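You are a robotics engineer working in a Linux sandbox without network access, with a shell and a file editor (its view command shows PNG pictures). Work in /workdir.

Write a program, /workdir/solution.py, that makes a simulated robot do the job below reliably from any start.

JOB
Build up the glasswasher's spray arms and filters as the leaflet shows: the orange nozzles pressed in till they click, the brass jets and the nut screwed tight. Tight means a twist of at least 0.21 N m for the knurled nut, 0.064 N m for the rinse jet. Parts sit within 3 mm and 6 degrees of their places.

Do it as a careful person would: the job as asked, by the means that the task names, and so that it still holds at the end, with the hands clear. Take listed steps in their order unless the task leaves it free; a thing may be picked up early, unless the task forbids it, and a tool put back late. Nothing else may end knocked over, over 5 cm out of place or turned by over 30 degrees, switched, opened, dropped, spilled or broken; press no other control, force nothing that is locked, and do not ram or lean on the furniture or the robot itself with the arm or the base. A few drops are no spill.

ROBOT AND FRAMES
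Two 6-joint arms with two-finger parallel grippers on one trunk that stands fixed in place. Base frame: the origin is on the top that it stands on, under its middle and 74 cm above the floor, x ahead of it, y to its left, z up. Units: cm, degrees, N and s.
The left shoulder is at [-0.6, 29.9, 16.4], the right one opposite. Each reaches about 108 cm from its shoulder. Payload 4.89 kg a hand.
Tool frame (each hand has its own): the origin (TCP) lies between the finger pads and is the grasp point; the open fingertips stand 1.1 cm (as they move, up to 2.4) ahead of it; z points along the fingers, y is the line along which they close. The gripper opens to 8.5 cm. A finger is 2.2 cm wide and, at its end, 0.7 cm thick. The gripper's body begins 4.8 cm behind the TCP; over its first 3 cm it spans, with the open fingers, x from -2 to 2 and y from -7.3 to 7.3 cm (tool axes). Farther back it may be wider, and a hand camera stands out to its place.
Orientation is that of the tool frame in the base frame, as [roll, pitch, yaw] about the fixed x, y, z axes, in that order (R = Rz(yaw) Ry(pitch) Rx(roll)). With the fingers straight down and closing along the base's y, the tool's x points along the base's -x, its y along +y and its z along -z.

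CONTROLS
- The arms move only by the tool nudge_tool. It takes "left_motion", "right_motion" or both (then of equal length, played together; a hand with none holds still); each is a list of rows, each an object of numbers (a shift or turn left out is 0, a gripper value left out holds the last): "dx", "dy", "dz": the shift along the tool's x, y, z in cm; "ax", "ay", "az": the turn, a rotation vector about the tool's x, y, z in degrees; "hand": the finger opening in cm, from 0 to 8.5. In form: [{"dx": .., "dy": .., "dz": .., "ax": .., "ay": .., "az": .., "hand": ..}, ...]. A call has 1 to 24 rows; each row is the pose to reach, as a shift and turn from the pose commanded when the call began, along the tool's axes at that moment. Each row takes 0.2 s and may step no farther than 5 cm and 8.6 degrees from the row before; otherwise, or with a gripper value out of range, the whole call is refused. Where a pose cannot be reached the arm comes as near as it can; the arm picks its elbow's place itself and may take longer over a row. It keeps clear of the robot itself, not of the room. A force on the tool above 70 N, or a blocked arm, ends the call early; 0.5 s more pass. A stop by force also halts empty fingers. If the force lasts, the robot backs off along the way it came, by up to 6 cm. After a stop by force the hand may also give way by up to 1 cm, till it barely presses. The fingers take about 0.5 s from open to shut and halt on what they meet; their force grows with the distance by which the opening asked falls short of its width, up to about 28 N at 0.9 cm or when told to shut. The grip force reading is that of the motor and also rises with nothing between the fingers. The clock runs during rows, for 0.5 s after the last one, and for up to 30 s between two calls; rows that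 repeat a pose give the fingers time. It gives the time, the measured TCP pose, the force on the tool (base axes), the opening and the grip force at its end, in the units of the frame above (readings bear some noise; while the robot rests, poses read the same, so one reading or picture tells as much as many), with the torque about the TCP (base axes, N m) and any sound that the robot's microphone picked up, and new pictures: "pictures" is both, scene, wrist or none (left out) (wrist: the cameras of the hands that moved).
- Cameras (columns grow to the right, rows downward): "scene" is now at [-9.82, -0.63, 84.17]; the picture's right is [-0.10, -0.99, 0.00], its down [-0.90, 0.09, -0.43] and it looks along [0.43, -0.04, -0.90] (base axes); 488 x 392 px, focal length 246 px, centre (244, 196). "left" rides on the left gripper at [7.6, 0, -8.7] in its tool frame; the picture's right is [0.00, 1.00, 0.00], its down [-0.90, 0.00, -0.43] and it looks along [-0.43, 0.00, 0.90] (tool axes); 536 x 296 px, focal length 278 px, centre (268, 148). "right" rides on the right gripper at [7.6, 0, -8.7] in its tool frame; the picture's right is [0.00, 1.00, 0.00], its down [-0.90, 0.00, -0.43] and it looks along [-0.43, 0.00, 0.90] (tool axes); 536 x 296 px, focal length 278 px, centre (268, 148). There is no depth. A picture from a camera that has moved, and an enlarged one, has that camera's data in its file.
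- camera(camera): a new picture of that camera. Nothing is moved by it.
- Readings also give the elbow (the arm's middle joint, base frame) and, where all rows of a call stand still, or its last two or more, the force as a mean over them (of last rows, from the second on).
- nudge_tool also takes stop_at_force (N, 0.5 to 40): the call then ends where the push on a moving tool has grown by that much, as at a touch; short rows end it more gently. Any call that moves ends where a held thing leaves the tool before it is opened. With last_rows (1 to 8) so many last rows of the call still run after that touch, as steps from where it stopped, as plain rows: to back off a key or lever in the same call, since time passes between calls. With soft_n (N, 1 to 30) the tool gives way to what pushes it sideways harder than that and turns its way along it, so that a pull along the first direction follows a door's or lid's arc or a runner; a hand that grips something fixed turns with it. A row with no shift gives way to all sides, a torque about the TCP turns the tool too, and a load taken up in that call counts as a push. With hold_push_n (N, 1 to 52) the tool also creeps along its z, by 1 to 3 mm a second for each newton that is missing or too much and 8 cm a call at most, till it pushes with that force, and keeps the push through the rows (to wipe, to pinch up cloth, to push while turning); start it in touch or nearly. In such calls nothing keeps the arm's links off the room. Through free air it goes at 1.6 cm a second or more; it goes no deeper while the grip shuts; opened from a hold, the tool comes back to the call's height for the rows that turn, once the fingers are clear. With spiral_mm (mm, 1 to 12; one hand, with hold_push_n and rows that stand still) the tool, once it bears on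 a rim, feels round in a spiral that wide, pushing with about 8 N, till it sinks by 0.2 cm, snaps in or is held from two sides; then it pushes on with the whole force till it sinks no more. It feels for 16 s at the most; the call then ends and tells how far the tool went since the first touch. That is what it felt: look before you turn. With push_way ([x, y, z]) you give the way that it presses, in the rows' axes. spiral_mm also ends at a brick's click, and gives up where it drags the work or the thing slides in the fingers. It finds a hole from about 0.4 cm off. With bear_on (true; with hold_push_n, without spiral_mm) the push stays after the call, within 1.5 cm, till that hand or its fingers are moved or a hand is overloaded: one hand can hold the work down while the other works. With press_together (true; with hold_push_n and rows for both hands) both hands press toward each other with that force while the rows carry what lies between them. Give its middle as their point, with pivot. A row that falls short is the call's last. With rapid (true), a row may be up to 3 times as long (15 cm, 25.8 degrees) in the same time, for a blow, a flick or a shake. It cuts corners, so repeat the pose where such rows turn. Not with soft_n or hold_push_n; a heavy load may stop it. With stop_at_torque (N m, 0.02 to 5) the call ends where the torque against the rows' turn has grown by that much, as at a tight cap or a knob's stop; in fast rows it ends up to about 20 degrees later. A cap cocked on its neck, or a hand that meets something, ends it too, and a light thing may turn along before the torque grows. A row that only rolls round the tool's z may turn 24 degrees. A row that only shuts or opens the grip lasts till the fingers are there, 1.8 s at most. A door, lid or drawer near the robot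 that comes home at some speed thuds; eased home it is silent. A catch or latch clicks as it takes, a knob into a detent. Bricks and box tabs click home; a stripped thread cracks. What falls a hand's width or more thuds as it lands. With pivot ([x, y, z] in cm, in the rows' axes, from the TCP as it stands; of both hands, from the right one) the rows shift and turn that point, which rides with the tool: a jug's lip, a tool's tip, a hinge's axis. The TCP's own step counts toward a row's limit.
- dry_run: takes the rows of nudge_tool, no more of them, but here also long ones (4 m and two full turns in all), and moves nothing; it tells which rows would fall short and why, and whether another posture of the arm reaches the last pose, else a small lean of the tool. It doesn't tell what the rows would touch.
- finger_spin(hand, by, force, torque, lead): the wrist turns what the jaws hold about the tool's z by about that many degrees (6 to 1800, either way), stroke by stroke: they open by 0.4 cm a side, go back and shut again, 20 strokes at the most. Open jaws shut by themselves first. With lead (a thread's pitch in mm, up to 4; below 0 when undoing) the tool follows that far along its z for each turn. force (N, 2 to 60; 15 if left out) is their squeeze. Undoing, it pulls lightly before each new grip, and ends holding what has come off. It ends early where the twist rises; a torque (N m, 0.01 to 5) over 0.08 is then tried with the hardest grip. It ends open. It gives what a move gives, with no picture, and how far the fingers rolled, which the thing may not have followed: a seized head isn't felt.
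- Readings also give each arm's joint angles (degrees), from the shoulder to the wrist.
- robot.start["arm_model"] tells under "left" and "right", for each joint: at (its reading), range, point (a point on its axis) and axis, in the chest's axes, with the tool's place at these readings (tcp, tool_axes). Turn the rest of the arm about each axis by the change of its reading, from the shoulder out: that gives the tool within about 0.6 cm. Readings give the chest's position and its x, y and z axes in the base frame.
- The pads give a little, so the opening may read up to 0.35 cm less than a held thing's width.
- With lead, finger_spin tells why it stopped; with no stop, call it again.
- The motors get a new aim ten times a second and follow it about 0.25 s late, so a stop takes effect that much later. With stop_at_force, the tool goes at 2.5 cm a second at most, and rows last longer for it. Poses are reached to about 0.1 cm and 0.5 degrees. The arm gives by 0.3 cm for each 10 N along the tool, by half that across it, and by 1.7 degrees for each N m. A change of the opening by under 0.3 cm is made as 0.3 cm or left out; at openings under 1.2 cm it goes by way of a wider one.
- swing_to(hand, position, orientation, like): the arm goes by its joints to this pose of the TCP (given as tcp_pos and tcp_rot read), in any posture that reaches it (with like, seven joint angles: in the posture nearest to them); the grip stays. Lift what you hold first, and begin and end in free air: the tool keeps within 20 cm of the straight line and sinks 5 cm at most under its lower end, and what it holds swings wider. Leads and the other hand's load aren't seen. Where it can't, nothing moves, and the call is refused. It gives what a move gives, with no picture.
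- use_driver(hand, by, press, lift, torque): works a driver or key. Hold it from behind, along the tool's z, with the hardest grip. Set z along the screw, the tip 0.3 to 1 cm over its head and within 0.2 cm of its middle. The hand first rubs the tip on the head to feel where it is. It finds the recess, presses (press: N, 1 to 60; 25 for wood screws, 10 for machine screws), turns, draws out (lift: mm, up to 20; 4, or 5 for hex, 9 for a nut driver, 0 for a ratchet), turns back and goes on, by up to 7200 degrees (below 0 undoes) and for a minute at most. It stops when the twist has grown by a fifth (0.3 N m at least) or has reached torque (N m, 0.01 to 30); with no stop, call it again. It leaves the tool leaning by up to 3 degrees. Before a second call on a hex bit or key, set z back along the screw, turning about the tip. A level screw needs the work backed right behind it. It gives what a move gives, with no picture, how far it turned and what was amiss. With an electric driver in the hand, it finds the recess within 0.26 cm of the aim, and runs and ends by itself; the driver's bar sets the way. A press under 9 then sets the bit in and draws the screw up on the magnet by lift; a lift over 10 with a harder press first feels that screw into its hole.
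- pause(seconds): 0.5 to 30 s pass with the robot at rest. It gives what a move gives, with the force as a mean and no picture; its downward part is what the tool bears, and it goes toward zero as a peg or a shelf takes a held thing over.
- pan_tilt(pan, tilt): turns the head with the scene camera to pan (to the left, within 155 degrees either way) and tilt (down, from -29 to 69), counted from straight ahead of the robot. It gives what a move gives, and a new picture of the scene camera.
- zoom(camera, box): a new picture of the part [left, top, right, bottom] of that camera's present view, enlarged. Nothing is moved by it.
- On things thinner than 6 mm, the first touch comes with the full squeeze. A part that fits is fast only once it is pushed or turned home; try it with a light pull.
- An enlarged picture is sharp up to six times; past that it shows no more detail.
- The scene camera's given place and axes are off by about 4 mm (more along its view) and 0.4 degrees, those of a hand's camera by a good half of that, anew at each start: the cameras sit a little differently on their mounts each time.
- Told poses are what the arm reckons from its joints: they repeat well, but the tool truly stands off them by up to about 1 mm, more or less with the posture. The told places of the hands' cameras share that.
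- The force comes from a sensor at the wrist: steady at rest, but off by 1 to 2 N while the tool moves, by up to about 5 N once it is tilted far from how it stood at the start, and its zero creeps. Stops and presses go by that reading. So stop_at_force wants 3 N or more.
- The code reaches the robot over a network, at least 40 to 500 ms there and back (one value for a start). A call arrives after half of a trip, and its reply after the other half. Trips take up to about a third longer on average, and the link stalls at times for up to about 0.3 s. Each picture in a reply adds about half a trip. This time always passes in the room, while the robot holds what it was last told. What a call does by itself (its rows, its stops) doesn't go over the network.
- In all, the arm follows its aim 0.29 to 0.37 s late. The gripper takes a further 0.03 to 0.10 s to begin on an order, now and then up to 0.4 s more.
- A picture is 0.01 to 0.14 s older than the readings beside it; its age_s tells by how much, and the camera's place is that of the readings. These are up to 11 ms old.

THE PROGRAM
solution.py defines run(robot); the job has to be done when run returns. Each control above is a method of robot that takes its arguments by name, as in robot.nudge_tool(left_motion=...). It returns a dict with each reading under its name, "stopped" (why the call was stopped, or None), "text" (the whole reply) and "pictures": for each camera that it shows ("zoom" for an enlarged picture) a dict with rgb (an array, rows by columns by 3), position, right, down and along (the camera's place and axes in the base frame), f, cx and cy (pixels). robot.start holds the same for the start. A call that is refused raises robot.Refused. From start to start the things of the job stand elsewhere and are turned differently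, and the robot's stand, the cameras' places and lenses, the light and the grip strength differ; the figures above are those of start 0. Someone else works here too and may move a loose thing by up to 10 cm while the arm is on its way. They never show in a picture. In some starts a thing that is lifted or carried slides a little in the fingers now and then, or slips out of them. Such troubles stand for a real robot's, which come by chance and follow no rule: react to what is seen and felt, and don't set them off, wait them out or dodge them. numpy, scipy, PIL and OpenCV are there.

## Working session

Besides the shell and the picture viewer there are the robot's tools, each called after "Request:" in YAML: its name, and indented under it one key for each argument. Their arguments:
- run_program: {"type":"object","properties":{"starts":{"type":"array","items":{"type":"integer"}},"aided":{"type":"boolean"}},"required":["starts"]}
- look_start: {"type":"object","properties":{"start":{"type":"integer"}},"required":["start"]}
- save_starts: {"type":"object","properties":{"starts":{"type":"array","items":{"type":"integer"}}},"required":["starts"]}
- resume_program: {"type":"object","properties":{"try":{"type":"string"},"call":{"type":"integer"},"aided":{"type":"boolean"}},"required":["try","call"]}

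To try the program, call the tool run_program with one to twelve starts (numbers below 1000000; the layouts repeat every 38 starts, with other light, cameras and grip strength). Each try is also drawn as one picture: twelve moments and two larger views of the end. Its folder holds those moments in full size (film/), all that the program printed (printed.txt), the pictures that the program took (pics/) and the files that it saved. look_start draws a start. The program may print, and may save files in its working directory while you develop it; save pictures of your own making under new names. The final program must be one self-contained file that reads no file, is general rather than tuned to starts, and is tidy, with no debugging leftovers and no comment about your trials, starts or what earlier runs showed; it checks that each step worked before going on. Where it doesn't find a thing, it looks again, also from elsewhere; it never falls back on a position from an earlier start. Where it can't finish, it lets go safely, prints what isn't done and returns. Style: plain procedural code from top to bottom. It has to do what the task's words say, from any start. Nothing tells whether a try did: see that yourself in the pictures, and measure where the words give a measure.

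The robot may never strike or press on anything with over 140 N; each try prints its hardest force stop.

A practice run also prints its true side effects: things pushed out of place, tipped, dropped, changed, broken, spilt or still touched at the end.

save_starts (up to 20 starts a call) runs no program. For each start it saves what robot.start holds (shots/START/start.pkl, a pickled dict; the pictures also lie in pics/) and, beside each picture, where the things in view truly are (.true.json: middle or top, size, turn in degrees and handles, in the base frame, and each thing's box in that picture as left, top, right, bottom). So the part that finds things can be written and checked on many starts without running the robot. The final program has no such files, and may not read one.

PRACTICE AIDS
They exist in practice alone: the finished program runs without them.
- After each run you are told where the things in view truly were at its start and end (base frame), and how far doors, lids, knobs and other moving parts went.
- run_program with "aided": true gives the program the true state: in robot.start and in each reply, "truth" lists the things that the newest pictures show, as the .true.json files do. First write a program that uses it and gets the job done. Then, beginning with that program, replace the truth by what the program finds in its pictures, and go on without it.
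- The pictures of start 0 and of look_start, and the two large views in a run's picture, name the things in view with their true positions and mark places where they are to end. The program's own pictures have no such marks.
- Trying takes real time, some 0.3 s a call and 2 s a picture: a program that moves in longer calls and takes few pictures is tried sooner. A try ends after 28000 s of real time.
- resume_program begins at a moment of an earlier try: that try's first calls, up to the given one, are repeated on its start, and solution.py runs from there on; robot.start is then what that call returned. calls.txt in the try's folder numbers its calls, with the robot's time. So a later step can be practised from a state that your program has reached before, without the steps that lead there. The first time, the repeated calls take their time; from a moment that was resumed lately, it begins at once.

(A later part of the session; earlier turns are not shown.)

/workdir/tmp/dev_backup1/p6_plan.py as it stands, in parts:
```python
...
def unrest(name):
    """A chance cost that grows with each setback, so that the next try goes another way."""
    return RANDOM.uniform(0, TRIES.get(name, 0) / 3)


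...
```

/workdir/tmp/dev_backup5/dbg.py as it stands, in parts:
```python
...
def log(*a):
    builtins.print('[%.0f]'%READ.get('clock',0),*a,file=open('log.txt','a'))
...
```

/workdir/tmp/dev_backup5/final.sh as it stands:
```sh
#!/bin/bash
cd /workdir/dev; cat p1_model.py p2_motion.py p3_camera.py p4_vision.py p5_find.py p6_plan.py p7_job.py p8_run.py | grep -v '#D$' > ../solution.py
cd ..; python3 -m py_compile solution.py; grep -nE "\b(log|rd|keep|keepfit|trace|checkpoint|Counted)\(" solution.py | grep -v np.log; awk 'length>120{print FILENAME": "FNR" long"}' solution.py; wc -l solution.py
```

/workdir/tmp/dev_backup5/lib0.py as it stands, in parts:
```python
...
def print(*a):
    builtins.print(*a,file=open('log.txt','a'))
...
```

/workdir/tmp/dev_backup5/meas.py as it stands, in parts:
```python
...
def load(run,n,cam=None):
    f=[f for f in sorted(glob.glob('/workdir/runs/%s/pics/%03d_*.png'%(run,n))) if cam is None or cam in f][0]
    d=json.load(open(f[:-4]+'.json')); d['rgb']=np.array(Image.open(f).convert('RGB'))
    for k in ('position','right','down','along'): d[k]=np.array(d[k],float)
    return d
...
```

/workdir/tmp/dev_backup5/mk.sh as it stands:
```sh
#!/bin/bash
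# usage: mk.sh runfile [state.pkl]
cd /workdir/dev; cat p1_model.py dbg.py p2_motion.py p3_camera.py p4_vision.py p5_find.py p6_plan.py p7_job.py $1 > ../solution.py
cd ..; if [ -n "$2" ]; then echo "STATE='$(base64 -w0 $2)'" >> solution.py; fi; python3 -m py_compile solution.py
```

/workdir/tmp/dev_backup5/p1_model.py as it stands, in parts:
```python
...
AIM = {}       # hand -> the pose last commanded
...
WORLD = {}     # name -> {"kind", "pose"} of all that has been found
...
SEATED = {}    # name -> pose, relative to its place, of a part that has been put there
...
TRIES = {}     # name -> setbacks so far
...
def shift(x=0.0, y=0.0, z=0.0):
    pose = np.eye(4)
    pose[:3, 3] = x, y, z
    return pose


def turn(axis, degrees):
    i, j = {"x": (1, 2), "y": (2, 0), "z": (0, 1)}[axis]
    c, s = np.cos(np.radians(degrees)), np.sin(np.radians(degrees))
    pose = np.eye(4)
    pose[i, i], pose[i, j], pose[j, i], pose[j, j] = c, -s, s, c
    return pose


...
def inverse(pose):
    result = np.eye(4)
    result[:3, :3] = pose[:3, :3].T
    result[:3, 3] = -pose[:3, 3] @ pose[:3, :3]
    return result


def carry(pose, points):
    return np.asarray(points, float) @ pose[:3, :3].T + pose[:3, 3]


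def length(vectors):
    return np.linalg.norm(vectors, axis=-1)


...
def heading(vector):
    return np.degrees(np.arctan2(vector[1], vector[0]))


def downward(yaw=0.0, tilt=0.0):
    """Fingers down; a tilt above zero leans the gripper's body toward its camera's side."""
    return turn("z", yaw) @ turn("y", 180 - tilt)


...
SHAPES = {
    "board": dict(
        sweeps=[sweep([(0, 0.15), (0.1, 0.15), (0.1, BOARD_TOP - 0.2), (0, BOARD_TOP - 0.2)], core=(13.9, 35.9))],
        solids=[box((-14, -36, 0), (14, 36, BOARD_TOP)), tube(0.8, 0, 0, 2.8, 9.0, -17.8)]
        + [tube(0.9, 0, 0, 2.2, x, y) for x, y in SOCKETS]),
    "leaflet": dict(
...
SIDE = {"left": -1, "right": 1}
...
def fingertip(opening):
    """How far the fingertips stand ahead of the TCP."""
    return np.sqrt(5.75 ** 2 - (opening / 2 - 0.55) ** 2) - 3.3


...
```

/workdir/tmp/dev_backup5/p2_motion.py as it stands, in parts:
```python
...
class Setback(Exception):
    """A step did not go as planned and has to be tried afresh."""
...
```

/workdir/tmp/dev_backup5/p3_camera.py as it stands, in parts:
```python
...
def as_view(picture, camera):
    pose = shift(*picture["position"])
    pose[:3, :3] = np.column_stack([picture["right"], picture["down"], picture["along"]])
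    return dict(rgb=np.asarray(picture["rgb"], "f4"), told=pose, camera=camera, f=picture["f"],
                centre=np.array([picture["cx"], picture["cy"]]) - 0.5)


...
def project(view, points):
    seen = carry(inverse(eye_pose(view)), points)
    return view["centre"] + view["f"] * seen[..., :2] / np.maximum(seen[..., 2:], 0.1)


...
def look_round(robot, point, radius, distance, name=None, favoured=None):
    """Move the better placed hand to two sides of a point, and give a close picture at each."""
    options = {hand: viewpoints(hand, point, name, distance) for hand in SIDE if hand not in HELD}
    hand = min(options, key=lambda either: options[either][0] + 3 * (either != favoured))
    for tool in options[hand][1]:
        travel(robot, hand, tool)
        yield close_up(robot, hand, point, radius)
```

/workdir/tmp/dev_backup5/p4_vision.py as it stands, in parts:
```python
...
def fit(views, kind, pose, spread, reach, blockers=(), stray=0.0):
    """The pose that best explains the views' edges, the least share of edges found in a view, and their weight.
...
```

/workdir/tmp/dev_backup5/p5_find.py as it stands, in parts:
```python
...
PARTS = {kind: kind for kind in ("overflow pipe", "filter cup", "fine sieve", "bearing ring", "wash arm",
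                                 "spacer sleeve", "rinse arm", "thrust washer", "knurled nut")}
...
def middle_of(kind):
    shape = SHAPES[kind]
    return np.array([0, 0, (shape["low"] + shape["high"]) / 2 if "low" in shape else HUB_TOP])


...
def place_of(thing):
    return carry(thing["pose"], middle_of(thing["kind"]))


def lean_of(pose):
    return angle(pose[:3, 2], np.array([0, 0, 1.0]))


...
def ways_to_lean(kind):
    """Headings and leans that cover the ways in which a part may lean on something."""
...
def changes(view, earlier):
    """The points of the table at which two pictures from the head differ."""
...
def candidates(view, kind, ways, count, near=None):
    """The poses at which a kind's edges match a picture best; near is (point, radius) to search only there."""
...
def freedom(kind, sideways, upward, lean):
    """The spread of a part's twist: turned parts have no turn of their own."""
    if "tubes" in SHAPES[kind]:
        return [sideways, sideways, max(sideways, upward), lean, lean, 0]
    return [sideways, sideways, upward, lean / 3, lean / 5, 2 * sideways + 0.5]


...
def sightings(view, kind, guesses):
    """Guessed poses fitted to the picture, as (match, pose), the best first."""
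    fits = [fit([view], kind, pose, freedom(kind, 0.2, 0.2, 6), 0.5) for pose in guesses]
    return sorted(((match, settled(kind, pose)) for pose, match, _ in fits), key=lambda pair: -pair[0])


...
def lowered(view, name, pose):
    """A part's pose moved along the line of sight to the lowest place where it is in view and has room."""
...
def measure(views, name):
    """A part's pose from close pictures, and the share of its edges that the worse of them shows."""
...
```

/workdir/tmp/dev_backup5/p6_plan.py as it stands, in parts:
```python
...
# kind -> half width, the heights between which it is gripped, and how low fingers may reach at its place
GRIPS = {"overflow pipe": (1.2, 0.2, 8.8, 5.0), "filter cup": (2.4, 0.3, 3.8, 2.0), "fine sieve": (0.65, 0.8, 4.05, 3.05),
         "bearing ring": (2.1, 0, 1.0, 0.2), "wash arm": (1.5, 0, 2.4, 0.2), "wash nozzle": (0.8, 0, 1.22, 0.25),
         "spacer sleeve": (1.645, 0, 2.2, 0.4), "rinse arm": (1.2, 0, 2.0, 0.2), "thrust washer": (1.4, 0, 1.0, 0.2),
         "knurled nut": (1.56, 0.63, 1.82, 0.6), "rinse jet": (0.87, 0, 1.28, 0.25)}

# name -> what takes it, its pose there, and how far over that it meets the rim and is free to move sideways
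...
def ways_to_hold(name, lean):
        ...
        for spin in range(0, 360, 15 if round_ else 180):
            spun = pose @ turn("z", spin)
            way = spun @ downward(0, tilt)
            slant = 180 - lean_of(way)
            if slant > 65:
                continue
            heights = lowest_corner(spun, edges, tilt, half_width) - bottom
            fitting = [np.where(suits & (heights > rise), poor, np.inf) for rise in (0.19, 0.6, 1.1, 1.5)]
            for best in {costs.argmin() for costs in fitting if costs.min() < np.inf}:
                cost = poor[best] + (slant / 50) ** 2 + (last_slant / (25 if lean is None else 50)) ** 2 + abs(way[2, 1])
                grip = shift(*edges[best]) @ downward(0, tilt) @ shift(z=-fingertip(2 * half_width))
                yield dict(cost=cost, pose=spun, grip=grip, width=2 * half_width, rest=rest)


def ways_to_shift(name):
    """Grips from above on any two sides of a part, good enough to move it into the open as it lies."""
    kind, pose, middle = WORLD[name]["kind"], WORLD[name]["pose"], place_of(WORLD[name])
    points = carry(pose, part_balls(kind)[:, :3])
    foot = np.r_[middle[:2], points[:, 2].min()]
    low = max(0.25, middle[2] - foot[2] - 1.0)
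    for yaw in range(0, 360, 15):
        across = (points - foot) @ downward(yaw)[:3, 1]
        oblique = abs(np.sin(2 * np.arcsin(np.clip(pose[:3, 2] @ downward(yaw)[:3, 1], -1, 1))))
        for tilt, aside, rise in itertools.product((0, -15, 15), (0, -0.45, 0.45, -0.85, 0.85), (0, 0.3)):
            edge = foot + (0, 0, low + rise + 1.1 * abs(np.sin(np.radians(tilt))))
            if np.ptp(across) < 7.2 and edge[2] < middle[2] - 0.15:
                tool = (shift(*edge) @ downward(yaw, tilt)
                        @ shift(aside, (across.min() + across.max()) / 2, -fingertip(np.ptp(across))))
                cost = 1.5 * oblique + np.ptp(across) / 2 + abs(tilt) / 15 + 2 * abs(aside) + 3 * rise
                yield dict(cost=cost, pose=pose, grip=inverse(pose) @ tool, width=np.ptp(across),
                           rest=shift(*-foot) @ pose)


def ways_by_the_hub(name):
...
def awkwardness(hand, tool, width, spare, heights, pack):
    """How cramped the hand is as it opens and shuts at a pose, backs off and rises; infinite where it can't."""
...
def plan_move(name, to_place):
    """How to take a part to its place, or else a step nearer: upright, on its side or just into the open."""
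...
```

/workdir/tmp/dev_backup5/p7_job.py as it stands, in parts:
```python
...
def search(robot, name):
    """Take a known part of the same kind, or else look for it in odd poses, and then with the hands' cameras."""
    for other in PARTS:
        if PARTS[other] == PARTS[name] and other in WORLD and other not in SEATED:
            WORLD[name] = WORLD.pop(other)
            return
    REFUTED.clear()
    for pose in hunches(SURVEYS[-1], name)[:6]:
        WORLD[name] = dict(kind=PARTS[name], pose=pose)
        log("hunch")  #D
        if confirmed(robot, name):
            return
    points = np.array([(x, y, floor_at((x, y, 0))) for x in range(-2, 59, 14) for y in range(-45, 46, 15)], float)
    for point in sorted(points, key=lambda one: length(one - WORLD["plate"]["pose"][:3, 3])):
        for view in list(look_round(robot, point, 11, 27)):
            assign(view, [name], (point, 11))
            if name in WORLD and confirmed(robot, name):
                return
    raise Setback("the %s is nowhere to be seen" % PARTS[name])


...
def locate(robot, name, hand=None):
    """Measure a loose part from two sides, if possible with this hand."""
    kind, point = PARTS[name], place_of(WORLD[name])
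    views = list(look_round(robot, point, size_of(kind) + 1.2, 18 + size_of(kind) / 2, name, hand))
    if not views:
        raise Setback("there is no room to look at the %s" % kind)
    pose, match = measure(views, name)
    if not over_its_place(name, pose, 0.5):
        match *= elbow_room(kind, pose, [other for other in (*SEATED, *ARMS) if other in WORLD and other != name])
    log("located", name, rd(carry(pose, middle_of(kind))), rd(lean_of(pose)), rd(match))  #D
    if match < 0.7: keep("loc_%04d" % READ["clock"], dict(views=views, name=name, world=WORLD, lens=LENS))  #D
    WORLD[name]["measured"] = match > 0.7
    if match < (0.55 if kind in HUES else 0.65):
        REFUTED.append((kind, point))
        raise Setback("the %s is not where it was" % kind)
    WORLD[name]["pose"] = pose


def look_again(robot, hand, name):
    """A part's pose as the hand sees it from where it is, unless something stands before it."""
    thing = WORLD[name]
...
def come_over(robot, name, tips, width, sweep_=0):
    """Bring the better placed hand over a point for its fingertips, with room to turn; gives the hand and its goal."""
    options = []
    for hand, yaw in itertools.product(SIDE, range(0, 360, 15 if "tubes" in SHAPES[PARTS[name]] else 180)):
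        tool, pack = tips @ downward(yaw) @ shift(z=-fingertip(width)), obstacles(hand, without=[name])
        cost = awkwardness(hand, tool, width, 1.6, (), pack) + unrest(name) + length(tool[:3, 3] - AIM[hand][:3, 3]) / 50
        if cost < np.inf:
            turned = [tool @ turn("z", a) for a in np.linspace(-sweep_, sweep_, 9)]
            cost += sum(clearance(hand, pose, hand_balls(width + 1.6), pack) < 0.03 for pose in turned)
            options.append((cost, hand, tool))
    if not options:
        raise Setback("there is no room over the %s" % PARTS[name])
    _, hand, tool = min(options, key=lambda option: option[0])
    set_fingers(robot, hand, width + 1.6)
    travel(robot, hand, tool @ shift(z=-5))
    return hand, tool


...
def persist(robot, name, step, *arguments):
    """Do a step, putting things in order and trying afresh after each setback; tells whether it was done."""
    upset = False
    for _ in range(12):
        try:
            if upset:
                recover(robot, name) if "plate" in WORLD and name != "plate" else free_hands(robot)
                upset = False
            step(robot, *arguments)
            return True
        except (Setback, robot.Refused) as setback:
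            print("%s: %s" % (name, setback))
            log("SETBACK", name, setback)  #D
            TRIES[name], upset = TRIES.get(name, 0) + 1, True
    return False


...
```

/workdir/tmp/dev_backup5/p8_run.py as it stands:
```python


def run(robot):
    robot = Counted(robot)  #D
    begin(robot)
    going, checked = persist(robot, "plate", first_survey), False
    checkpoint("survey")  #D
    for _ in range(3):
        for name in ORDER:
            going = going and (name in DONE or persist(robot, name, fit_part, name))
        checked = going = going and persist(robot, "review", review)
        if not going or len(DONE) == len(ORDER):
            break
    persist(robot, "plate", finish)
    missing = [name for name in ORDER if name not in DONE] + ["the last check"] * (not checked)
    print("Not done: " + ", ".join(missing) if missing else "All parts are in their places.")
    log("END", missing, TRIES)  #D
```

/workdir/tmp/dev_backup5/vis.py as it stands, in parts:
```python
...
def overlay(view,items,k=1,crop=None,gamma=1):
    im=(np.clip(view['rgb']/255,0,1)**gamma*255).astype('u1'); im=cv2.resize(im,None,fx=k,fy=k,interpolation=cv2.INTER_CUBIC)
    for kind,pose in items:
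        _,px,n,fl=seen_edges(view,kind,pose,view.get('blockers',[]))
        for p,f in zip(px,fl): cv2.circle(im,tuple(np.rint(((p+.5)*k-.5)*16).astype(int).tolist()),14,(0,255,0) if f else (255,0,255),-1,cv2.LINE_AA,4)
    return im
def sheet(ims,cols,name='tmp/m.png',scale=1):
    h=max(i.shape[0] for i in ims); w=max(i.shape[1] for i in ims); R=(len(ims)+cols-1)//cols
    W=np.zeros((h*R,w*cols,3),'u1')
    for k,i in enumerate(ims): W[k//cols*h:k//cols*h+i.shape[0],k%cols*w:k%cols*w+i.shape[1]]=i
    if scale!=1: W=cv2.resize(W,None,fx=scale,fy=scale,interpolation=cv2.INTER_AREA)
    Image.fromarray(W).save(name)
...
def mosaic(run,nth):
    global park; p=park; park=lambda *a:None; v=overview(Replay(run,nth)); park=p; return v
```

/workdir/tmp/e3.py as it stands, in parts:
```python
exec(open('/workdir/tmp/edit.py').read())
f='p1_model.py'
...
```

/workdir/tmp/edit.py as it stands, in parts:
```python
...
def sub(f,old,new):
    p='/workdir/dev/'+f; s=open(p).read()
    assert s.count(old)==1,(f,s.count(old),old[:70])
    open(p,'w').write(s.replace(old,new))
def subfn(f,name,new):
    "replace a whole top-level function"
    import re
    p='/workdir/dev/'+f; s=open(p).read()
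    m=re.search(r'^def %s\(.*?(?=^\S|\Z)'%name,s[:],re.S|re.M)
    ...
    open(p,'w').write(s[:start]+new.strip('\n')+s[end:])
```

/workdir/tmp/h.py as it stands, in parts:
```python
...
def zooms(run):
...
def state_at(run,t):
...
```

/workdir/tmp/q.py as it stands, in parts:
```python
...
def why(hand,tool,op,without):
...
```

```bash
cd /workdir; cat > tmp/e7.py <<'EOF'
exec(open('/workdir/tmp/edit.py').read())
subfn('p6_plan.py','ways_to_shift','''
def ways_to_shift(name):
    """Grips on any two opposite sides of a turned part, good enough to move it into the open as it lies."""
    pose, middle = WORLD[name]["pose"], place_of(WORLD[name])
    points = carry(pose, [(outer * np.cos(a), outer * np.sin(a), z) for a in np.arange(24) * np.pi / 12
                          for outer, _, low, high in SHAPES[PARTS[name]]["tubes"] for z in np.linspace(low, high, 15)])
    foot = np.r_[middle[:2], points[:, 2].min()]
    for yaw, tilt, aside, depth in itertools.product(range(0, 360, 15), (0, -15, 15, -30, 30, -50, 50),
                                                     (0, -0.45, 0.45, -0.85, 0.85), (1, 0.55, 0.25, -0.1, -0.5)):
        edge = shift(*middle) @ downward(yaw, tilt) @ shift(aside, 0, depth)
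        x, y, z = carry(inverse(edge), points).T
        passed, pinched = y[(np.abs(x) < 1.4) & (z < 0.2)], y[(np.abs(x) < 0.95) & (z < -0.15)]
        clear = edge[2, 3] - 1.1 * abs(edge[2, 0]) > foot[2] + 0.2
        if clear and len(pinched) > 30 and np.ptp(passed) < min(7.2, np.ptp(pinched) + 0.2):
            width, oblique = np.ptp(passed), abs(np.sin(2 * np.arcsin(np.clip(pose[:3, 2] @ edge[:3, 1], -1, 1))))
            tool = edge @ shift(0, passed.min() + width / 2, -fingertip(width))
            yield dict(cost=2 * oblique + width / 2 + abs(tilt) / 15 + 2 * abs(aside) + 2 * (1 - depth), pose=pose,
                       grip=inverse(pose) @ tool, width=width, rest=shift(*-foot) @ pose)
''')
sub('p7_job.py','''        for view in list(look_round(robot, point, 11, 27)):
            assign''','''        try:
            views = list(look_round(robot, point, 11, 27))
        except Setback:
            continue
        for view in views:
            assign''')
sub('p7_job.py','''        raise Setback("the %s is not where it was" % kind)
    WORLD[name]["pose"] = pose
''','''        raise Setback("the %s is not where it was" % kind)
    WORLD[name]["pose"] = pose
    for other in set(PARTS) & set(WORLD) - {name, *SEATED}:
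        if PARTS[other] == kind and length(place_of(WORLD[other]) - place_of(WORLD[name])) < 1.1:
            del WORLD[other]
''')
EOF
python3 tmp/e7.py; for s in 47 53 50 48; do ls runs/040_start$s/loc_* 2>/dev/null | tail -2; done; grep -n "again\|located" runs/040_start47/log.txt | tail -3
```

```text
runs/040_start47/loc_1978.pkl
runs/040_start47/loc_1988.pkl
runs/040_start53/loc_2273.pkl
runs/040_start53/loc_2716.pkl
runs/040_start50/loc_2335.pkl
runs/040_start50/loc_2369.pkl
276:[2489] located wash nozzle 6 [45.53, -14.99, 1.16] 36.09 0.92
280:[2536] located wash nozzle 6 [45.55, -14.98, 1.16] 36.26 0.92
284:[2584] located wash nozzle 6 [45.56, -14.94, 1.24] 36.54 0.95
```

```bash
cd /workdir; cat > tmp/u.py <<'EOF'
__name__='x'
exec(open('/workdir/tmp/h.py').read()); exec(open('/workdir/tmp/q.py').read())
keep=lambda *a:None; keepfit=lambda *a:None
def case(run,t,name,place,lean):
    state_at(run,t); T,fs=zooms(run); i=np.flatnonzero(T<=t+.6)[-1]; views=[]
    for f in fs[i-1:i+1]:
        j=json.load(open(f)); j['rgb']=np.array(Image.open(f[:-5]+'.png').convert('RGB')); views.append(as_view(j,None))
    best=None
    for hand in SIDE:
        for v in views: v['camera']=hand
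        for yaw in (0,120,240):
            WORLD[name]=dict(kind=PARTS[name],pose=shift(*place)@turn('z',yaw)@turn('y',lean)@shift(*-middle_of(PARTS[name])))
            p,m=measure(views,name)
            if best is None or m>best[1]: best=p,m
    WORLD[name]['pose']=best[0]; print(run,name,rd(place_of(WORLD[name])),rd(best[0][:3,2]),rd(best[1]),'plate',rd(WORLD['plate']['pose'][:3,3],1),'leaf',rd(WORLD['leaflet']['pose'][:3,3],1),'board',rd(WORLD['board']['pose'][:3,3],1),rd(heading(WORLD['board']['pose'][:3,0])))
    for o in list(WORLD):
        if o!=name and o in PARTS and o not in SEATED and length(place_of(WORLD[o])-place_of(WORLD[name]))<1.2: del WORLD[o]
    pickle.dump((WORLD,SEATED,name),open('tmp/case_%s.pkl'%run,'wb'))
case('040_start48',374,'fine sieve',(33,-19.5,2.5),111)
case('040_start47',2584,'wash nozzle 6',(45.55,-14.95,1.17),36)
case('040_start53',3240,'wash nozzle 6',(35.8,4.7,5.4),90)
case('040_start50',3459,'rinse jet 2',(45.45,4.42,1.2),116)
EOF
python3 tmp/u.py
cat > tmp/v.py <<'EOF'
__name__='x'
exec(open('/workdir/tmp/h.py').read()); exec(open('/workdir/tmp/q.py').read())
from collections import Counter
for f in sorted(glob.glob('tmp/case_*.pkl')):
    W,S,name=pickle.load(open(f,'rb')); WORLD.clear(); WORLD.update(W); SEATED.clear(); SEATED.update(S); TRIES.clear()
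    t=time.time(); n=len(list(ways_to_shift(name))); t1=time.time()-t; o='%s %s ways %d %.1fs'%(f,name,n,t1)
    for k in range(4):
        t=time.time(); m=plan_move(name,True)
        if not m:
            o+=' FAIL %.0fs'%(time.time()-t); C=Counter()
            for way in ways_to_shift(name):
                for hand in SIDE:
                    w=why(hand,way['pose']@way['grip'],way['width']+.6,name); C['ok' if w!='reach' and w[0]>.03 else w if w=='reach' else w[1:]]+=1
            o+=str(C.most_common(6)); break
        o+=' | %s slant %.0f w %.1f cost %.1f -> %s lean %.0f (%.0fs)'%(m['hand'],180-lean_of(m['pose']@m['grip']),m['width'],m['cost'],rd(m['goal'][:3,3],1),lean_of(m['goal']),time.time()-t)
        if k==0: o+=' middle in tool %s'%rd(carry(inverse(m['grip']),middle_of(PARTS[name]))-(0,0,fingertip(m['width'])))
        WORLD[name]['pose']=m['goal']
        if m['final']: break
    print(o,flush=True)
EOF
python3 tmp/v.py
```

```text
040_start48 fine sieve [33.0, -19.52, 2.52] [-0.93, -0.01, -0.36] 0.92 plate [33.3, 1.1, 1.2] leaf [56.8, 1.0, -0.0] board [30.6, 1.2, -0.0] 0.07
040_start47 wash nozzle 6 [45.56, -14.94, 1.24] [-0.59, 0.04, 0.8] 0.95 plate [33.3, 1.0, 1.2] leaf [54.9, 0.7, -0.0] board [30.6, 1.0, -0.0] -0.02
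040_start53 wash nozzle 6 [35.84, 4.7, 5.4] [-0.05, -1.0, 0.0] 0.93 plate [33.3, 0.9, 1.2] leaf [56.8, 1.0, -0.0] board [30.6, 1.0, -0.0] 0.08
040_start50 rinse jet 2 [45.45, 4.44, 1.2] [0.9, -0.05, -0.43] 0.85 plate [33.3, 1.1, 1.2] leaf [57.5, -0.4, 0.0] board [30.6, 1.1, 0.0] 0.01
tmp/case_040_start47.pkl wash nozzle 6 ways 2238 0.2s | left slant 0 w 1.6 cost 6.5 -> [31.6, -19.6, 2.2] lean 37 (5s) middle in tool [-0.85, -0.03, 0.5] | right slant 7 w 1.6 cost 3.5 -> [33.3, 11.7, 9.2] lean 0 (1s)
tmp/case_040_start48.pkl fine sieve ways 798 0.2s | left slant 0 w 1.3 cost 2.9 -> [31.0, -33.2, 3.3] lean 111 (1s) middle in tool [-0.85, 0.01, -1.0] | right slant 61 w 1.3 cost 5.2 -> [30.0, -31.5, 1.2] lean 0 (1s) | left slant 20 w 1.3 cost 3.8 -> [28.1, 10.6, 3.4] lean 0 (2s)
tmp/case_040_start50.pkl rinse jet 2 ways 1728 0.2s FAIL 9s[(('rinse arm', 'hand', (0.0, 0.0, -12.0, 4.4)), 634), (('leaflet', 'hand', (7.9, 0.0, -10.3, 3.0)), 321), (('rinse arm', 'hand', (0.0, -1.8, -9.2, 2.7)), 242), (('rinse arm', 'hand', (0.0, 1.8, -9.2, 2.7)), 224), (('leaflet', 'hand', (0.0, 5.3, -5.6, 2.2)), 214), (('rinse arm', 'hand', (7.9, 0.0, -10.3, 3.0)), 206)]
tmp/case_040_start53.pkl wash nozzle 6 ways 931 0.2s | right slant 15 w 2.6 cost 8.5 -> [29.8, 21.2, 2.0] lean 90 (5s) middle in tool [0.85, 0.05, 0.1] | right slant 30 w 1.6 cost 4.7 -> [18.0, 18.0, 2.1] lean 0 (1s) | right slant 0 w 1.6 cost 1.1 -> [33.3, 11.6, 9.2] lean 0 (1s)
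```

```bash
cd /workdir; cat tmp/g2.py; grep -c _scene.png <(ls runs/040_start51/pics); sed -n 332,340p runs/040_start51/log.txt | cut -c1-400; grep -n "pan_tilt" runs/040_start51/calls.txt | tail -4;  grep -c "pan_tilt" runs/040_start51/calls.txt
```

```text
__name__='x'; exec(open('tmp/h.py').read())
ims=[]
for run,n,t,name in (('036_start40',1,150,'overflow pipe'),('036_start42',4,588,'bearing ring'),('036_start41',8,1135,'rinse arm'),('036_start42',-1,7000,'thrust washer')):
    state_at(run,t); v=mosaic(run,n); first=mosaic(run,0); WORLD.pop(name,None); v['expected']=KDTree(changes(v,first)[:,:2])
    t0=time.time(); H=hunches(v,name); print(run,name,len(ways_to_lean(PARTS[name])),'%.0fs'%(time.time()-t0))
    for m,p in H[:9]: print('   ',rd(m),rd(carry(p,middle_of(PARTS[name])),1),rd(lean_of(p),0))
    p=project(v,carry(H[0][1],middle_of(PARTS[name]))).astype(int); im=overlay(v,[(PARTS[name],H[0][1])]); ims.append(im[max(0,p[1]-200):p[1]+200,max(0,p[0]-280):p[0]+280])
sheet(ims,2)
20
[3816] DROP rinse arm [33.1, 21.0, 17.1] 1412
[3820] SETBACK rinse arm the rinse arm slipped from the fingers
[3829] survey plate [-0.05, -0.02, 0.0, -0.0, -0.0, 0.07] 0.9
[3829] survey {'rinse arm': None, 'thrust washer': [52.7, -32.2, 0.5, 0.98], 'knurled nut': [14.2, -11.1, 1.0, 0.9], 'rinse jet 1': [11.4, 11.8, 1.0, 0.96], 'rinse jet 2': [14.2, 5.4, 1.0, 0.95], 'rinse jet 3': [20.4, -15.9, 2.1, 0.93], 'rinse jet 4': [17.9, -22.0, 2.2, 0.93]}
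[4525] SETBACK rinse arm no free way for the right arm
[4534] survey plate [-0.05, -0.02, 0.0, -0.0, -0.0, 0.07] 0.9
[4534] survey {'rinse arm': None, 'thrust washer': [52.7, -32.2, 0.5, 0.97], 'knurled nut': [14.2, -11.1, 1.0, 0.91], 'rinse jet 1': [14.2, 5.4, 1.0, 0.96], 'rinse jet 2': [11.4, 11.8, 1.0, 0.96], 'rinse jet 3': [17.9, -22.0, 2.2, 0.94], 'rinse jet 4': [20.4, -15.9, 2.1, 0.93]}
[5206] END ['rinse arm', 'thrust washer', 'knurled nut', 'rinse jet 1', 'rinse jet 2', 'rinse jet 3', 'rinse jet 4'] {'bearing ring': 3, 'wash nozzle 1': 4, 'wash nozzle 2': 1, 'wash nozzle 3': 2, 'wash nozzle 4': 1, 'wash nozzle 5': 1, 'wash nozzle 6': 3, 'spacer sleeve': 1, 'rinse arm': 2}
1228:1228 3324.6 s pan_tilt
1352:1352 3677.6 s pan_tilt
1417:1417 3829.4 s pan_tilt
1609:1609 4533.9 s pan_tilt
19
```

```bash
cd /workdir; cat > tmp/g3.py <<'EOF'
__name__='x'; exec(open('tmp/h.py').read())
run,n,t,name='040_start51',17,3810,'rinse arm'
state_at(run,t); v=mosaic(run,n); first=mosaic(run,0); WORLD.pop(name,None); v['expected']=KDTree(changes(v,first)[:,:2])
kind=name; items=[]
for near in (None, (carry(WORLD["plate"]["pose"], (0, 0, 9.5)), 16)):
    C=candidates(v, kind, ways_to_lean(kind), 24, near)
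    for m0, pose in sightings(v, kind, C)[:5]:
        p2, match, _ = fit([v], kind, lowered(v, name, pose), freedom(kind, 0.2, 0.2, 10), 0.5)
        print(near is None, rd(m0), rd(carry(pose,middle_of(kind)),1), rd(lean_of(pose),0), rd(heading(pose[:3,0]),0),'->', rd(match), rd(carry(p2,middle_of(kind)),1), rd(lean_of(p2),0))
        items.append((m0,pose))
best=max(items,key=lambda a:a[0])[1]
p=project(v,np.array([34,21,4.6])).astype(int); im=overlay(v,[(kind,best)],gamma=.7); sheet([im[max(0,p[1]-250):p[1]+250,max(0,p[0]-350):p[0]+400]],1)
EOF
python3 tmp/g3.py
```

```text
True 0.5 [46.0, 6.8, 0.9] 19.0 78.0 -> 0.51 [41.0, 6.3, 8.2] 19.0
True 0.49 [46.0, 4.0, 0.9] 19.0 78.0 -> 0.46 [43.5, 3.8, 4.6] 19.0
True 0.46 [31.4, -1.1, 5.4] 15.0 104.0 -> 0.34 [28.6, -0.9, 10.6] 15.0
True 0.41 [37.1, 17.8, 2.3] 37.0 76.0 -> 0.35 [33.2, 16.6, 8.7] 39.0
True 0.4 [31.0, 0.3, 5.6] 9.0 108.0 -> 0.4 [28.9, 0.1, 9.6] 9.0
False 0.51 [46.0, 7.0, 0.9] 19.0 78.0 -> 0.5 [42.9, 6.7, 5.4] 19.0
False 0.49 [46.1, -1.1, 1.0] 8.0 86.0 -> 0.48 [45.3, -1.1, 2.2] 9.0
False 0.46 [32.9, 6.6, 5.6] 7.0 41.0 -> 0.37 [29.6, 6.0, 12.2] 9.0
False 0.44 [46.0, 4.3, 1.0] 19.0 78.0 -> 0.46 [42.9, 3.9, 5.4] 19.0
False 0.43 [37.4, 16.3, 2.3] 37.0 67.0 -> 0.45 [33.2, 15.0, 9.4] 39.0
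```

View /workdir/tmp/m.png

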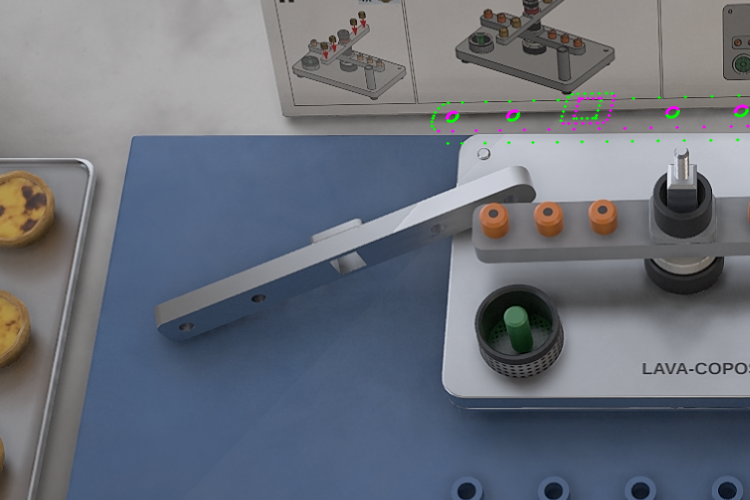

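```bash
cd /workdir; cat > tmp/e8.py <<'EOF'
exec(open('/workdir/tmp/edit.py').read())
sub('p6_plan.py','''GRIPS = {"overflow pipe": (1.2, 0.2, 8.8, 5.0), "filter cup": (2.4, 0.3, 3.8, 2.0), "fine sieve": (0.65, 0.8, 4.05, 3.05),
         "bearing ring": (2.1, 0, 1.0, 0.2), "wash arm": (1.5, 0, 2.4, 0.2), "wash nozzle": (0.8, 0, 1.22, 0.25),
         "spacer sleeve": (1.645, 0, 2.2, 0.4), "rinse arm": (1.2, 0, 2.0, 0.2), "thrust washer": (1.4, 0, 1.0, 0.2),
         "knurled nut": (1.56, 0.63, 1.82, 0.6), "rinse jet": (0.87, 0, 1.28, 0.25)}''','''GRIPS = {"overflow pipe": (1.2, 0.2, 8.8, 5.0), "filter cup": (2.4, 0.3, 3.8, 2.0),
         "fine sieve": (0.65, 0.8, 4.05, 3.05), "bearing ring": (2.1, 0, 1.0, 0.2), "wash arm": (1.5, 0, 2.4, 0.2),
         "wash nozzle": (0.8, 0, 1.22, 0.25), "spacer sleeve": (1.645, 0, 2.2, 0.4), "rinse arm": (1.2, 0, 2.0, 0.2),
         "thrust washer": (1.4, 0, 1.0, 0.2), "knurled nut": (1.56, 0.63, 1.82, 0.6),
         "rinse jet": (0.87, 0, 1.28, 0.25)}''')
sub('p6_plan.py','''            for best in {costs.argmin() for costs in fitting if costs.min() < np.inf}:
                cost = poor[best] + (slant / 50) ** 2 + (last_slant / (25 if lean is None else 50)) ** 2 + abs(way[2, 1])
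                grip = shift(*edges[best]) @ downward(0, tilt) @ shift(z=-fingertip(2 * half_width))
                yield dict(cost=cost, pose=spun,''','''            cost = (slant / 50) ** 2 + (last_slant / (25 if lean is None else 50)) ** 2 + abs(way[2, 1])
            for best in {costs.argmin() for costs in fitting if costs.min() < np.inf}:
                grip = shift(*edges[best]) @ downward(0, tilt) @ shift(z=-fingertip(2 * half_width))
                yield dict(cost=cost + poor[best], pose=spun,''')
sub('p7_job.py','''        cost = awkwardness(hand, tool, width, 1.6, (), pack) + unrest(name) + length(tool[:3, 3] - AIM[hand][:3, 3]) / 50
''','''        cost = awkwardness(hand, tool, width, 1.6, (), pack) + unrest(name) + length((tool - AIM[hand])[:3, 3]) / 50
''')
sub('p7_job.py','except (Setback, robot.Refused) as setback:','except (Setback, robot.Refused, LookupError, ValueError) as setback:')
sub('p7_job.py','log("SETBACK", name, setback)  #D','log("SETBACK", name, setback, "" if isinstance(setback, Setback) else __import__("traceback").format_exc())  #D')
EOF
python3 tmp/e8.py; dev/final.sh; dev/mk.sh p8_run.py
```

```text
2029 solution.py
```

Request:
run_program:
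  starts: [39,41,44,52,55,57]
  aided: true

```text
start 39: the program ran to its end; ended at 10824 s after 4123 calls; force stops 0; side effects: none; picture: runs/041_start39/film.png
truly, at the start (base frame, cm): sump plate middle [33.3, 1.0, 8.9], turned -90.0 degrees; filter cup middle [47.6, -35.5, 1.9], turned -63.0 degrees; fine sieve middle [25.1, -38.9, 2.1], turned 28.0 degrees; overflow pipe middle [39.5, -16.8, 5.7], turned -90.0 degrees; bearing ring middle [30.2, -45.1, 0.5], turned -92.0 degrees; wash arm middle [30.5, 21.5, 2.4], turned 0.0 degrees; spacer sleeve middle [37.1, -26.1, 2.3], turned 146.0 degrees; rinse arm middle [30.8, 27.7, 2.2], turned -169.0 degrees; thrust washer middle [29.8, -31.8, 1.7], turned -124.0 degrees; knurled nut middle [9.8, -6.0, 1.0], turned 169.0 degrees; spray arm leaflet middle [56.4, 1.0, 13.3], turned -90.0 degrees; blue parts board middle [30.5, 1.0, 1.4], turned -90.0 degrees
truly, at the end (base frame, cm): sump plate middle [33.3, 1.0, 8.9], turned -90.0 degrees; filter cup middle [28.1, 10.5, 4.9], turned -33.0 degrees; fine sieve middle [28.2, 10.4, 5.5], turned 133.0 degrees; overflow pipe middle [26.7, -10.5, 7.5], turned -104.0 degrees; bearing ring middle [33.3, 1.0, 7.1], turned -76.0 degrees; wash arm middle [33.2, 1.0, 8.8], turned -90.0 degrees; spacer sleeve middle [33.3, 1.0, 11.1], turned 162.0 degrees; rinse arm middle [33.3, 1.0, 13.2], turned 180.0 degrees; thrust washer middle [33.3, 1.0, 14.6], turned -109.0 degrees; knurled nut middle [33.3, 1.0, 16.1], turned -3.0 degrees; wash nozzle middle [33.3, 8.6, 9.6], turned -94.0 degrees; wash nozzle middle [33.3, 5.5, 9.5], turned -165.0 degrees; wash nozzle middle [33.2, -3.5, 9.5], turned -27.0 degrees; wash nozzle middle [33.2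, -6.6, 9.5], turned -71.0 degrees; wash nozzle middle [33.3, 11.7, 9.4], turned 22.0 degrees; rinse jet middle [27.5, 1.0, 14.0], turned -160.0 degrees
truly, parts that move: pizza box left front ear turns from 90 (shut) to 0 (open) degrees: -0 at the start, -0 to -0 on the way, -0 at the end; pizza box left side turns from 90 (shut) to 0 (open) degrees: 0 at the start, 0 to 0 on the way, 0 at the end; pizza box inner wall turns from 90 (shut) to 0 (open) degrees: 0 at the start, 0 to 0 on the way, 0 at the end
wash nozzle 1: the fingers missed the wash nozzle
wash nozzle 5: the wash nozzle slipped from the fingers
wash nozzle 6: the wash nozzle is not where it was
wash nozzle 6: the wash nozzle is nowhere to be seen
wash nozzle 6: the wash nozzle is nowhere to be seen
wash nozzle 6: the wash nozzle is nowhere to be seen
wash nozzle 6: the wash nozzle is nowhere to be seen
wash nozzle 6: the wash nozzle is not where it was
wash nozzle 6: the wash nozzle is nowhere to be seen
wash nozzle 6: the wash nozzle is nowhere to be seen
wash nozzle 6: the wash nozzle is nowhere to be seen
wash nozzle 6: the wash nozzle is nowhere to be seen
wash nozzle 6: the wash nozzle is not where it was
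rinse jet 3: the fingers did not get round the rinse jet
All parts are in their places.

start 41: the program ran to its end; ended at 3006 s after 1014 calls; force stops 0; side effects: none; picture: runs/041_start41/film.png
truly, at the start (base frame, cm): sump plate middle [33.3, 1.0, 8.9], turned -90.0 degrees; filter cup middle [39.6, -36.8, 2.5], turned 121.0 degrees; fine sieve middle [39.5, -22.5, 3.3], turned -90.0 degrees; overflow pipe middle [39.5, -16.8, 5.7], turned -90.0 degrees; bearing ring middle [26.0, -31.6, 1.7], turned 53.0 degrees; wash arm middle [30.5, 21.5, 2.4], turned 0.0 degrees; spacer sleeve middle [49.4, -24.4, 1.1], turned -36.0 degrees; rinse arm middle [31.3, 31.8, 2.2], turned 155.0 degrees; thrust washer middle [37.0, -30.0, 1.7], turned 9.0 degrees; spray arm leaflet middle [56.4, 1.0, 13.3], turned -90.0 degrees; blue parts board middle [30.5, 1.0, 1.4], turned -90.0 degrees
truly, at the end (base frame, cm): sump plate middle [33.3, 1.1, 8.9], turned -90.0 degrees; filter cup middle [28.1, 10.6, 4.9], turned -87.0 degrees; fine sieve middle [28.2, 10.6, 5.5], turned -45.0 degrees; overflow pipe middle [26.7, -10.4, 7.5], turned -76.0 degrees; bearing ring middle [33.3, 1.1, 7.1], turned 99.0 degrees; wash arm middle [33.3, 1.1, 8.8], turned -90.0 degrees; spacer sleeve middle [33.3, 1.1, 11.1], turned -81.0 degrees; rinse arm middle [33.3, 1.0, 13.2], turned 179.0 degrees; thrust washer middle [33.3, 1.1, 14.6], turned 28.0 degrees; knurled nut middle [33.3, 1.1, 16.1], turned 113.0 degrees; wash nozzle middle [33.4, 11.7, 9.4], turned 33.0 degrees; wash nozzle middle [33.3, -3.4, 9.5], turned -73.0 degrees; wash nozzle middle [33.2, -6.5, 9.5], turned -121.0 degrees; wash nozzle middle [33.3, 5.6, 9.5], turned 68.0 degrees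; wash nozzle middle [33.3, 8.6, 9.5], turned -107.0 degrees; rinse jet middle [39.1, 1.0, 14.0], turned -178.0 degrees
wash nozzle 1: the fingers missed the wash nozzle
rinse jet 4: the rinse jet slipped from the fingers
rinse jet 4: the rinse jet slipped from the fingers
All parts are in their places.

start 44: the program ran to its end; ended at 2309 s after 904 calls; force stops 0; side effects: none; picture: runs/041_start44/film.png
truly, at the start (base frame, cm): sump plate middle [33.3, 6.0, 8.9], turned -90.0 degrees; filter cup middle [46.8, -26.7, 2.5], turned -115.0 degrees; overflow pipe middle [39.5, -11.8, 5.7], turned -90.0 degrees; bearing ring middle [33.5, -21.4, 1.7], turned 165.0 degrees; wash arm middle [30.5, 26.5, 2.4], turned 0.0 degrees; spacer sleeve middle [35.8, -35.9, 1.1], turned 167.0 degrees; rinse arm middle [29.6, 37.7, 2.2], turned -176.0 degrees; thrust washer middle [37.3, -30.6, 1.3], turned 37.0 degrees; knurled nut middle [10.2, -17.2, 1.0], turned -114.0 degrees; wash nozzle middle [11.1, -11.3, 0.8], turned 139.0 degrees; spray arm leaflet middle [56.4, 6.0, 13.3], turned -90.0 degrees; blue parts board middle [30.5, 6.0, 1.4], turned -90.0 degrees
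truly, at the end (base frame, cm): sump plate middle [33.2, 6.0, 8.9], turned -90.0 degrees; filter cup middle [28.0, 15.6, 4.9], turned -61.0 degrees; fine sieve middle [28.0, 15.6, 5.5], turned -119.0 degrees; overflow pipe middle [26.7, -5.4, 7.5], turned -90.0 degrees; bearing ring middle [33.3, 6.0, 7.1], turned -166.0 degrees; wash arm middle [33.3, 6.0, 8.8], turned -90.0 degrees; spacer sleeve middle [33.2, 6.0, 11.1], turned -165.0 degrees; rinse arm middle [33.2, 6.1, 13.2], turned 180.0 degrees; thrust washer middle [33.2, 6.0, 14.6], turned 105.0 degrees; knurled nut middle [33.2, 6.0, 16.1], turned -93.0 degrees; wash nozzle middle [33.3, 16.7, 9.5], turned -5.0 degrees; wash nozzle middle [33.3, 13.6, 9.5], turned 0.0 degrees; wash nozzle middle [33.2, -4.7, 9.4], turned 45.0 degrees; wash nozzle middle [33.3, 10.5, 9.4], turned -138.0 degrees; wash nozzle middle [33.2, -1.6, 9.5], turned 162.0 degrees; wash nozzle middle [33.2, 1.5, 9.5], turned -11.0 degrees
wash nozzle 3: the wash nozzle slipped from the fingers
All parts are in their places.

start 52: the program ran to its end; ended at 2781 s after 983 calls; force stops 0; side effects: none; picture: runs/041_start52/film.png
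truly, at the start (base frame, cm): sump plate middle [33.3, 6.0, 8.9], turned -90.0 degrees; filter cup middle [32.6, -27.5, 3.1], turned 42.0 degrees; fine sieve middle [34.0, -16.3, 3.3], turned -85.0 degrees; overflow pipe middle [39.5, -11.8, 5.7], turned -90.0 degrees; bearing ring middle [29.0, -37.2, 0.5], turned 93.0 degrees; wash arm middle [30.5, 26.5, 2.4], turned 0.0 degrees; spacer sleeve middle [38.0, -34.6, 1.1], turned 138.0 degrees; rinse arm middle [30.5, 34.0, 2.2], turned 0.0 degrees; thrust washer middle [47.0, -23.1, 0.5], turned -160.0 degrees; knurled nut middle [15.1, -22.9, 1.2], turned -163.0 degrees; spray arm leaflet middle [56.0, 3.7, 13.3], turned -89.0 degrees; blue parts board middle [30.5, 6.0, 1.4], turned -90.0 degrees
truly, at the end (base frame, cm): sump plate middle [33.2, 6.1, 8.9], turned -90.0 degrees; filter cup middle [28.1, 15.5, 4.9], turned 72.0 degrees; fine sieve middle [28.0, 15.5, 5.5], turned -39.0 degrees; overflow pipe middle [26.6, -5.4, 7.5], turned -90.0 degrees; bearing ring middle [33.2, 6.1, 7.1], turned 148.0 degrees; wash arm middle [33.2, 6.1, 8.8], turned -91.0 degrees; spacer sleeve middle [33.2, 6.1, 11.1], turned 168.0 degrees; rinse arm middle [33.2, 6.1, 13.2], turned -1.0 degrees; thrust washer middle [33.2, 6.0, 14.6], turned -116.0 degrees; knurled nut middle [33.2, 6.1, 16.1], turned 174.0 degrees; wash nozzle middle [33.2, 1.6, 9.5], turned 4.0 degrees; wash nozzle middle [33.1, -4.6, 9.4], turned 172.0 degrees; wash nozzle middle [33.1, -1.5, 9.5], turned -153.0 degrees; wash nozzle middle [33.3, 16.8, 9.4], turned 33.0 degrees; wash nozzle middle [33.2, 10.6, 9.5], turned -163.0 degrees; wash nozzle middle [33.3, 13.7, 9.5], turned -169.0 degrees
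wash arm: the wash arm has moved
All parts are in their places.

start 55: the program ran to its end; ended at 2626 s after 1020 calls; force stops 0; side effects: none; picture: runs/041_start55/film.png
truly, at the start (base frame, cm): sump plate middle [33.3, 6.0, 8.9], turned -90.0 degrees; filter cup middle [44.0, -31.5, 2.6], turned -130.0 degrees; fine sieve middle [28.4, -12.8, 3.3], turned 85.0 degrees; overflow pipe middle [39.5, -11.8, 5.7], turned -90.0 degrees; wash arm middle [30.5, 26.5, 2.4], turned 0.0 degrees; spacer sleeve middle [25.9, -31.1, 1.8], turned -44.0 degrees; rinse arm middle [30.5, 34.0, 2.2], turned 0.0 degrees; thrust washer middle [45.4, -23.6, 1.2], turned -166.0 degrees; knurled nut middle [11.1, -21.1, 1.0], turned 32.0 degrees; spray arm leaflet middle [56.4, 6.0, 13.3], turned -90.0 degrees; blue parts board middle [30.5, 6.0, 1.4], turned -90.0 degrees
truly, at the end (base frame, cm): sump plate middle [33.3, 6.0, 8.9], turned -90.0 degrees; filter cup middle [28.0, 15.6, 4.9], turned 23.0 degrees; fine sieve middle [28.0, 15.6, 5.5], turned 144.0 degrees; overflow pipe middle [26.7, -5.5, 7.5], turned -89.0 degrees; bearing ring middle [33.2, 6.0, 7.1], turned 41.0 degrees; wash arm middle [33.3, 6.0, 8.8], turned -90.0 degrees; spacer sleeve middle [33.3, 6.0, 11.1], turned 12.0 degrees; rinse arm middle [33.3, 6.0, 13.2], turned 0.0 degrees; thrust washer middle [33.2, 6.0, 14.6], turned -120.0 degrees; knurled nut middle [33.3, 6.0, 16.1], turned 37.0 degrees; wash nozzle middle [33.3, -1.6, 9.5], turned 47.0 degrees; wash nozzle middle [33.3, 13.6, 9.4], turned 13.0 degrees; wash nozzle middle [33.3, 10.5, 9.5], turned 73.0 degrees; wash nozzle middle [33.3, 16.7, 9.5], turned 176.0 degrees; wash nozzle middle [33.2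, -4.7, 9.5], turned -71.0 degrees; wash nozzle middle [33.3, 1.5, 9.5], turned 28.0 degrees
wash nozzle 2: the fingers missed the wash nozzle
All parts are in their places.

start 57: the program ran to its end; ended at 2650 s after 942 calls; force stops 0; side effects: none; picture: runs/041_start57/film.png
truly, at the start (base frame, cm): sump plate middle [33.3, 1.0, 8.9], turned -90.0 degrees; filter cup middle [47.3, -32.2, 1.9], turned 143.0 degrees; fine sieve middle [46.4, -25.6, 2.7], turned 2.0 degrees; overflow pipe middle [43.1, -17.4, 5.7], turned -174.0 degrees; bearing ring middle [30.8, -28.1, 1.7], turned -149.0 degrees; wash arm middle [30.5, 21.5, 2.4], turned 0.0 degrees; spacer sleeve middle [35.6, -39.0, 1.1], turned -161.0 degrees; rinse arm middle [35.4, 29.7, 2.2], turned -13.0 degrees; thrust washer middle [36.7, -26.2, 1.7], turned 21.0 degrees; spray arm leaflet middle [56.4, 1.0, 13.3], turned -90.0 degrees; blue parts board middle [30.5, 1.0, 1.4], turned -90.0 degrees
truly, at the end (base frame, cm): sump plate middle [33.2, 1.0, 8.9], turned -90.0 degrees; filter cup middle [28.0, 10.5, 4.9], turned -156.0 degrees; fine sieve middle [27.9, 10.5, 5.5], turned 92.0 degrees; overflow pipe middle [26.6, -10.5, 7.5], turned -150.0 degrees; bearing ring middle [33.2, 1.0, 7.1], turned -105.0 degrees; wash arm middle [33.2, 1.0, 8.8], turned -90.0 degrees; spacer sleeve middle [33.2, 1.0, 11.1], turned -146.0 degrees; rinse arm middle [33.2, 1.0, 13.2], turned 0.0 degrees; thrust washer middle [33.2, 1.0, 14.6], turned 36.0 degrees; knurled nut middle [33.2, 1.0, 16.1], turned 37.0 degrees; wash nozzle middle [33.2, 5.5, 9.5], turned 43.0 degrees; wash nozzle middle [33.2, -6.6, 9.5], turned 63.0 degrees; wash nozzle middle [33.2, 8.6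, 9.5], turned -73.0 degrees; wash nozzle middle [33.2, -3.5, 9.4], turned -27.0 degrees; wash nozzle middle [33.2, 11.7, 9.4], turned 159.0 degrees; rinse jet middle [27.4, 1.0, 14.0], turned -46.0 degrees
knurled nut: the knurled nut slipped from the fingers
All parts are in their places.
```

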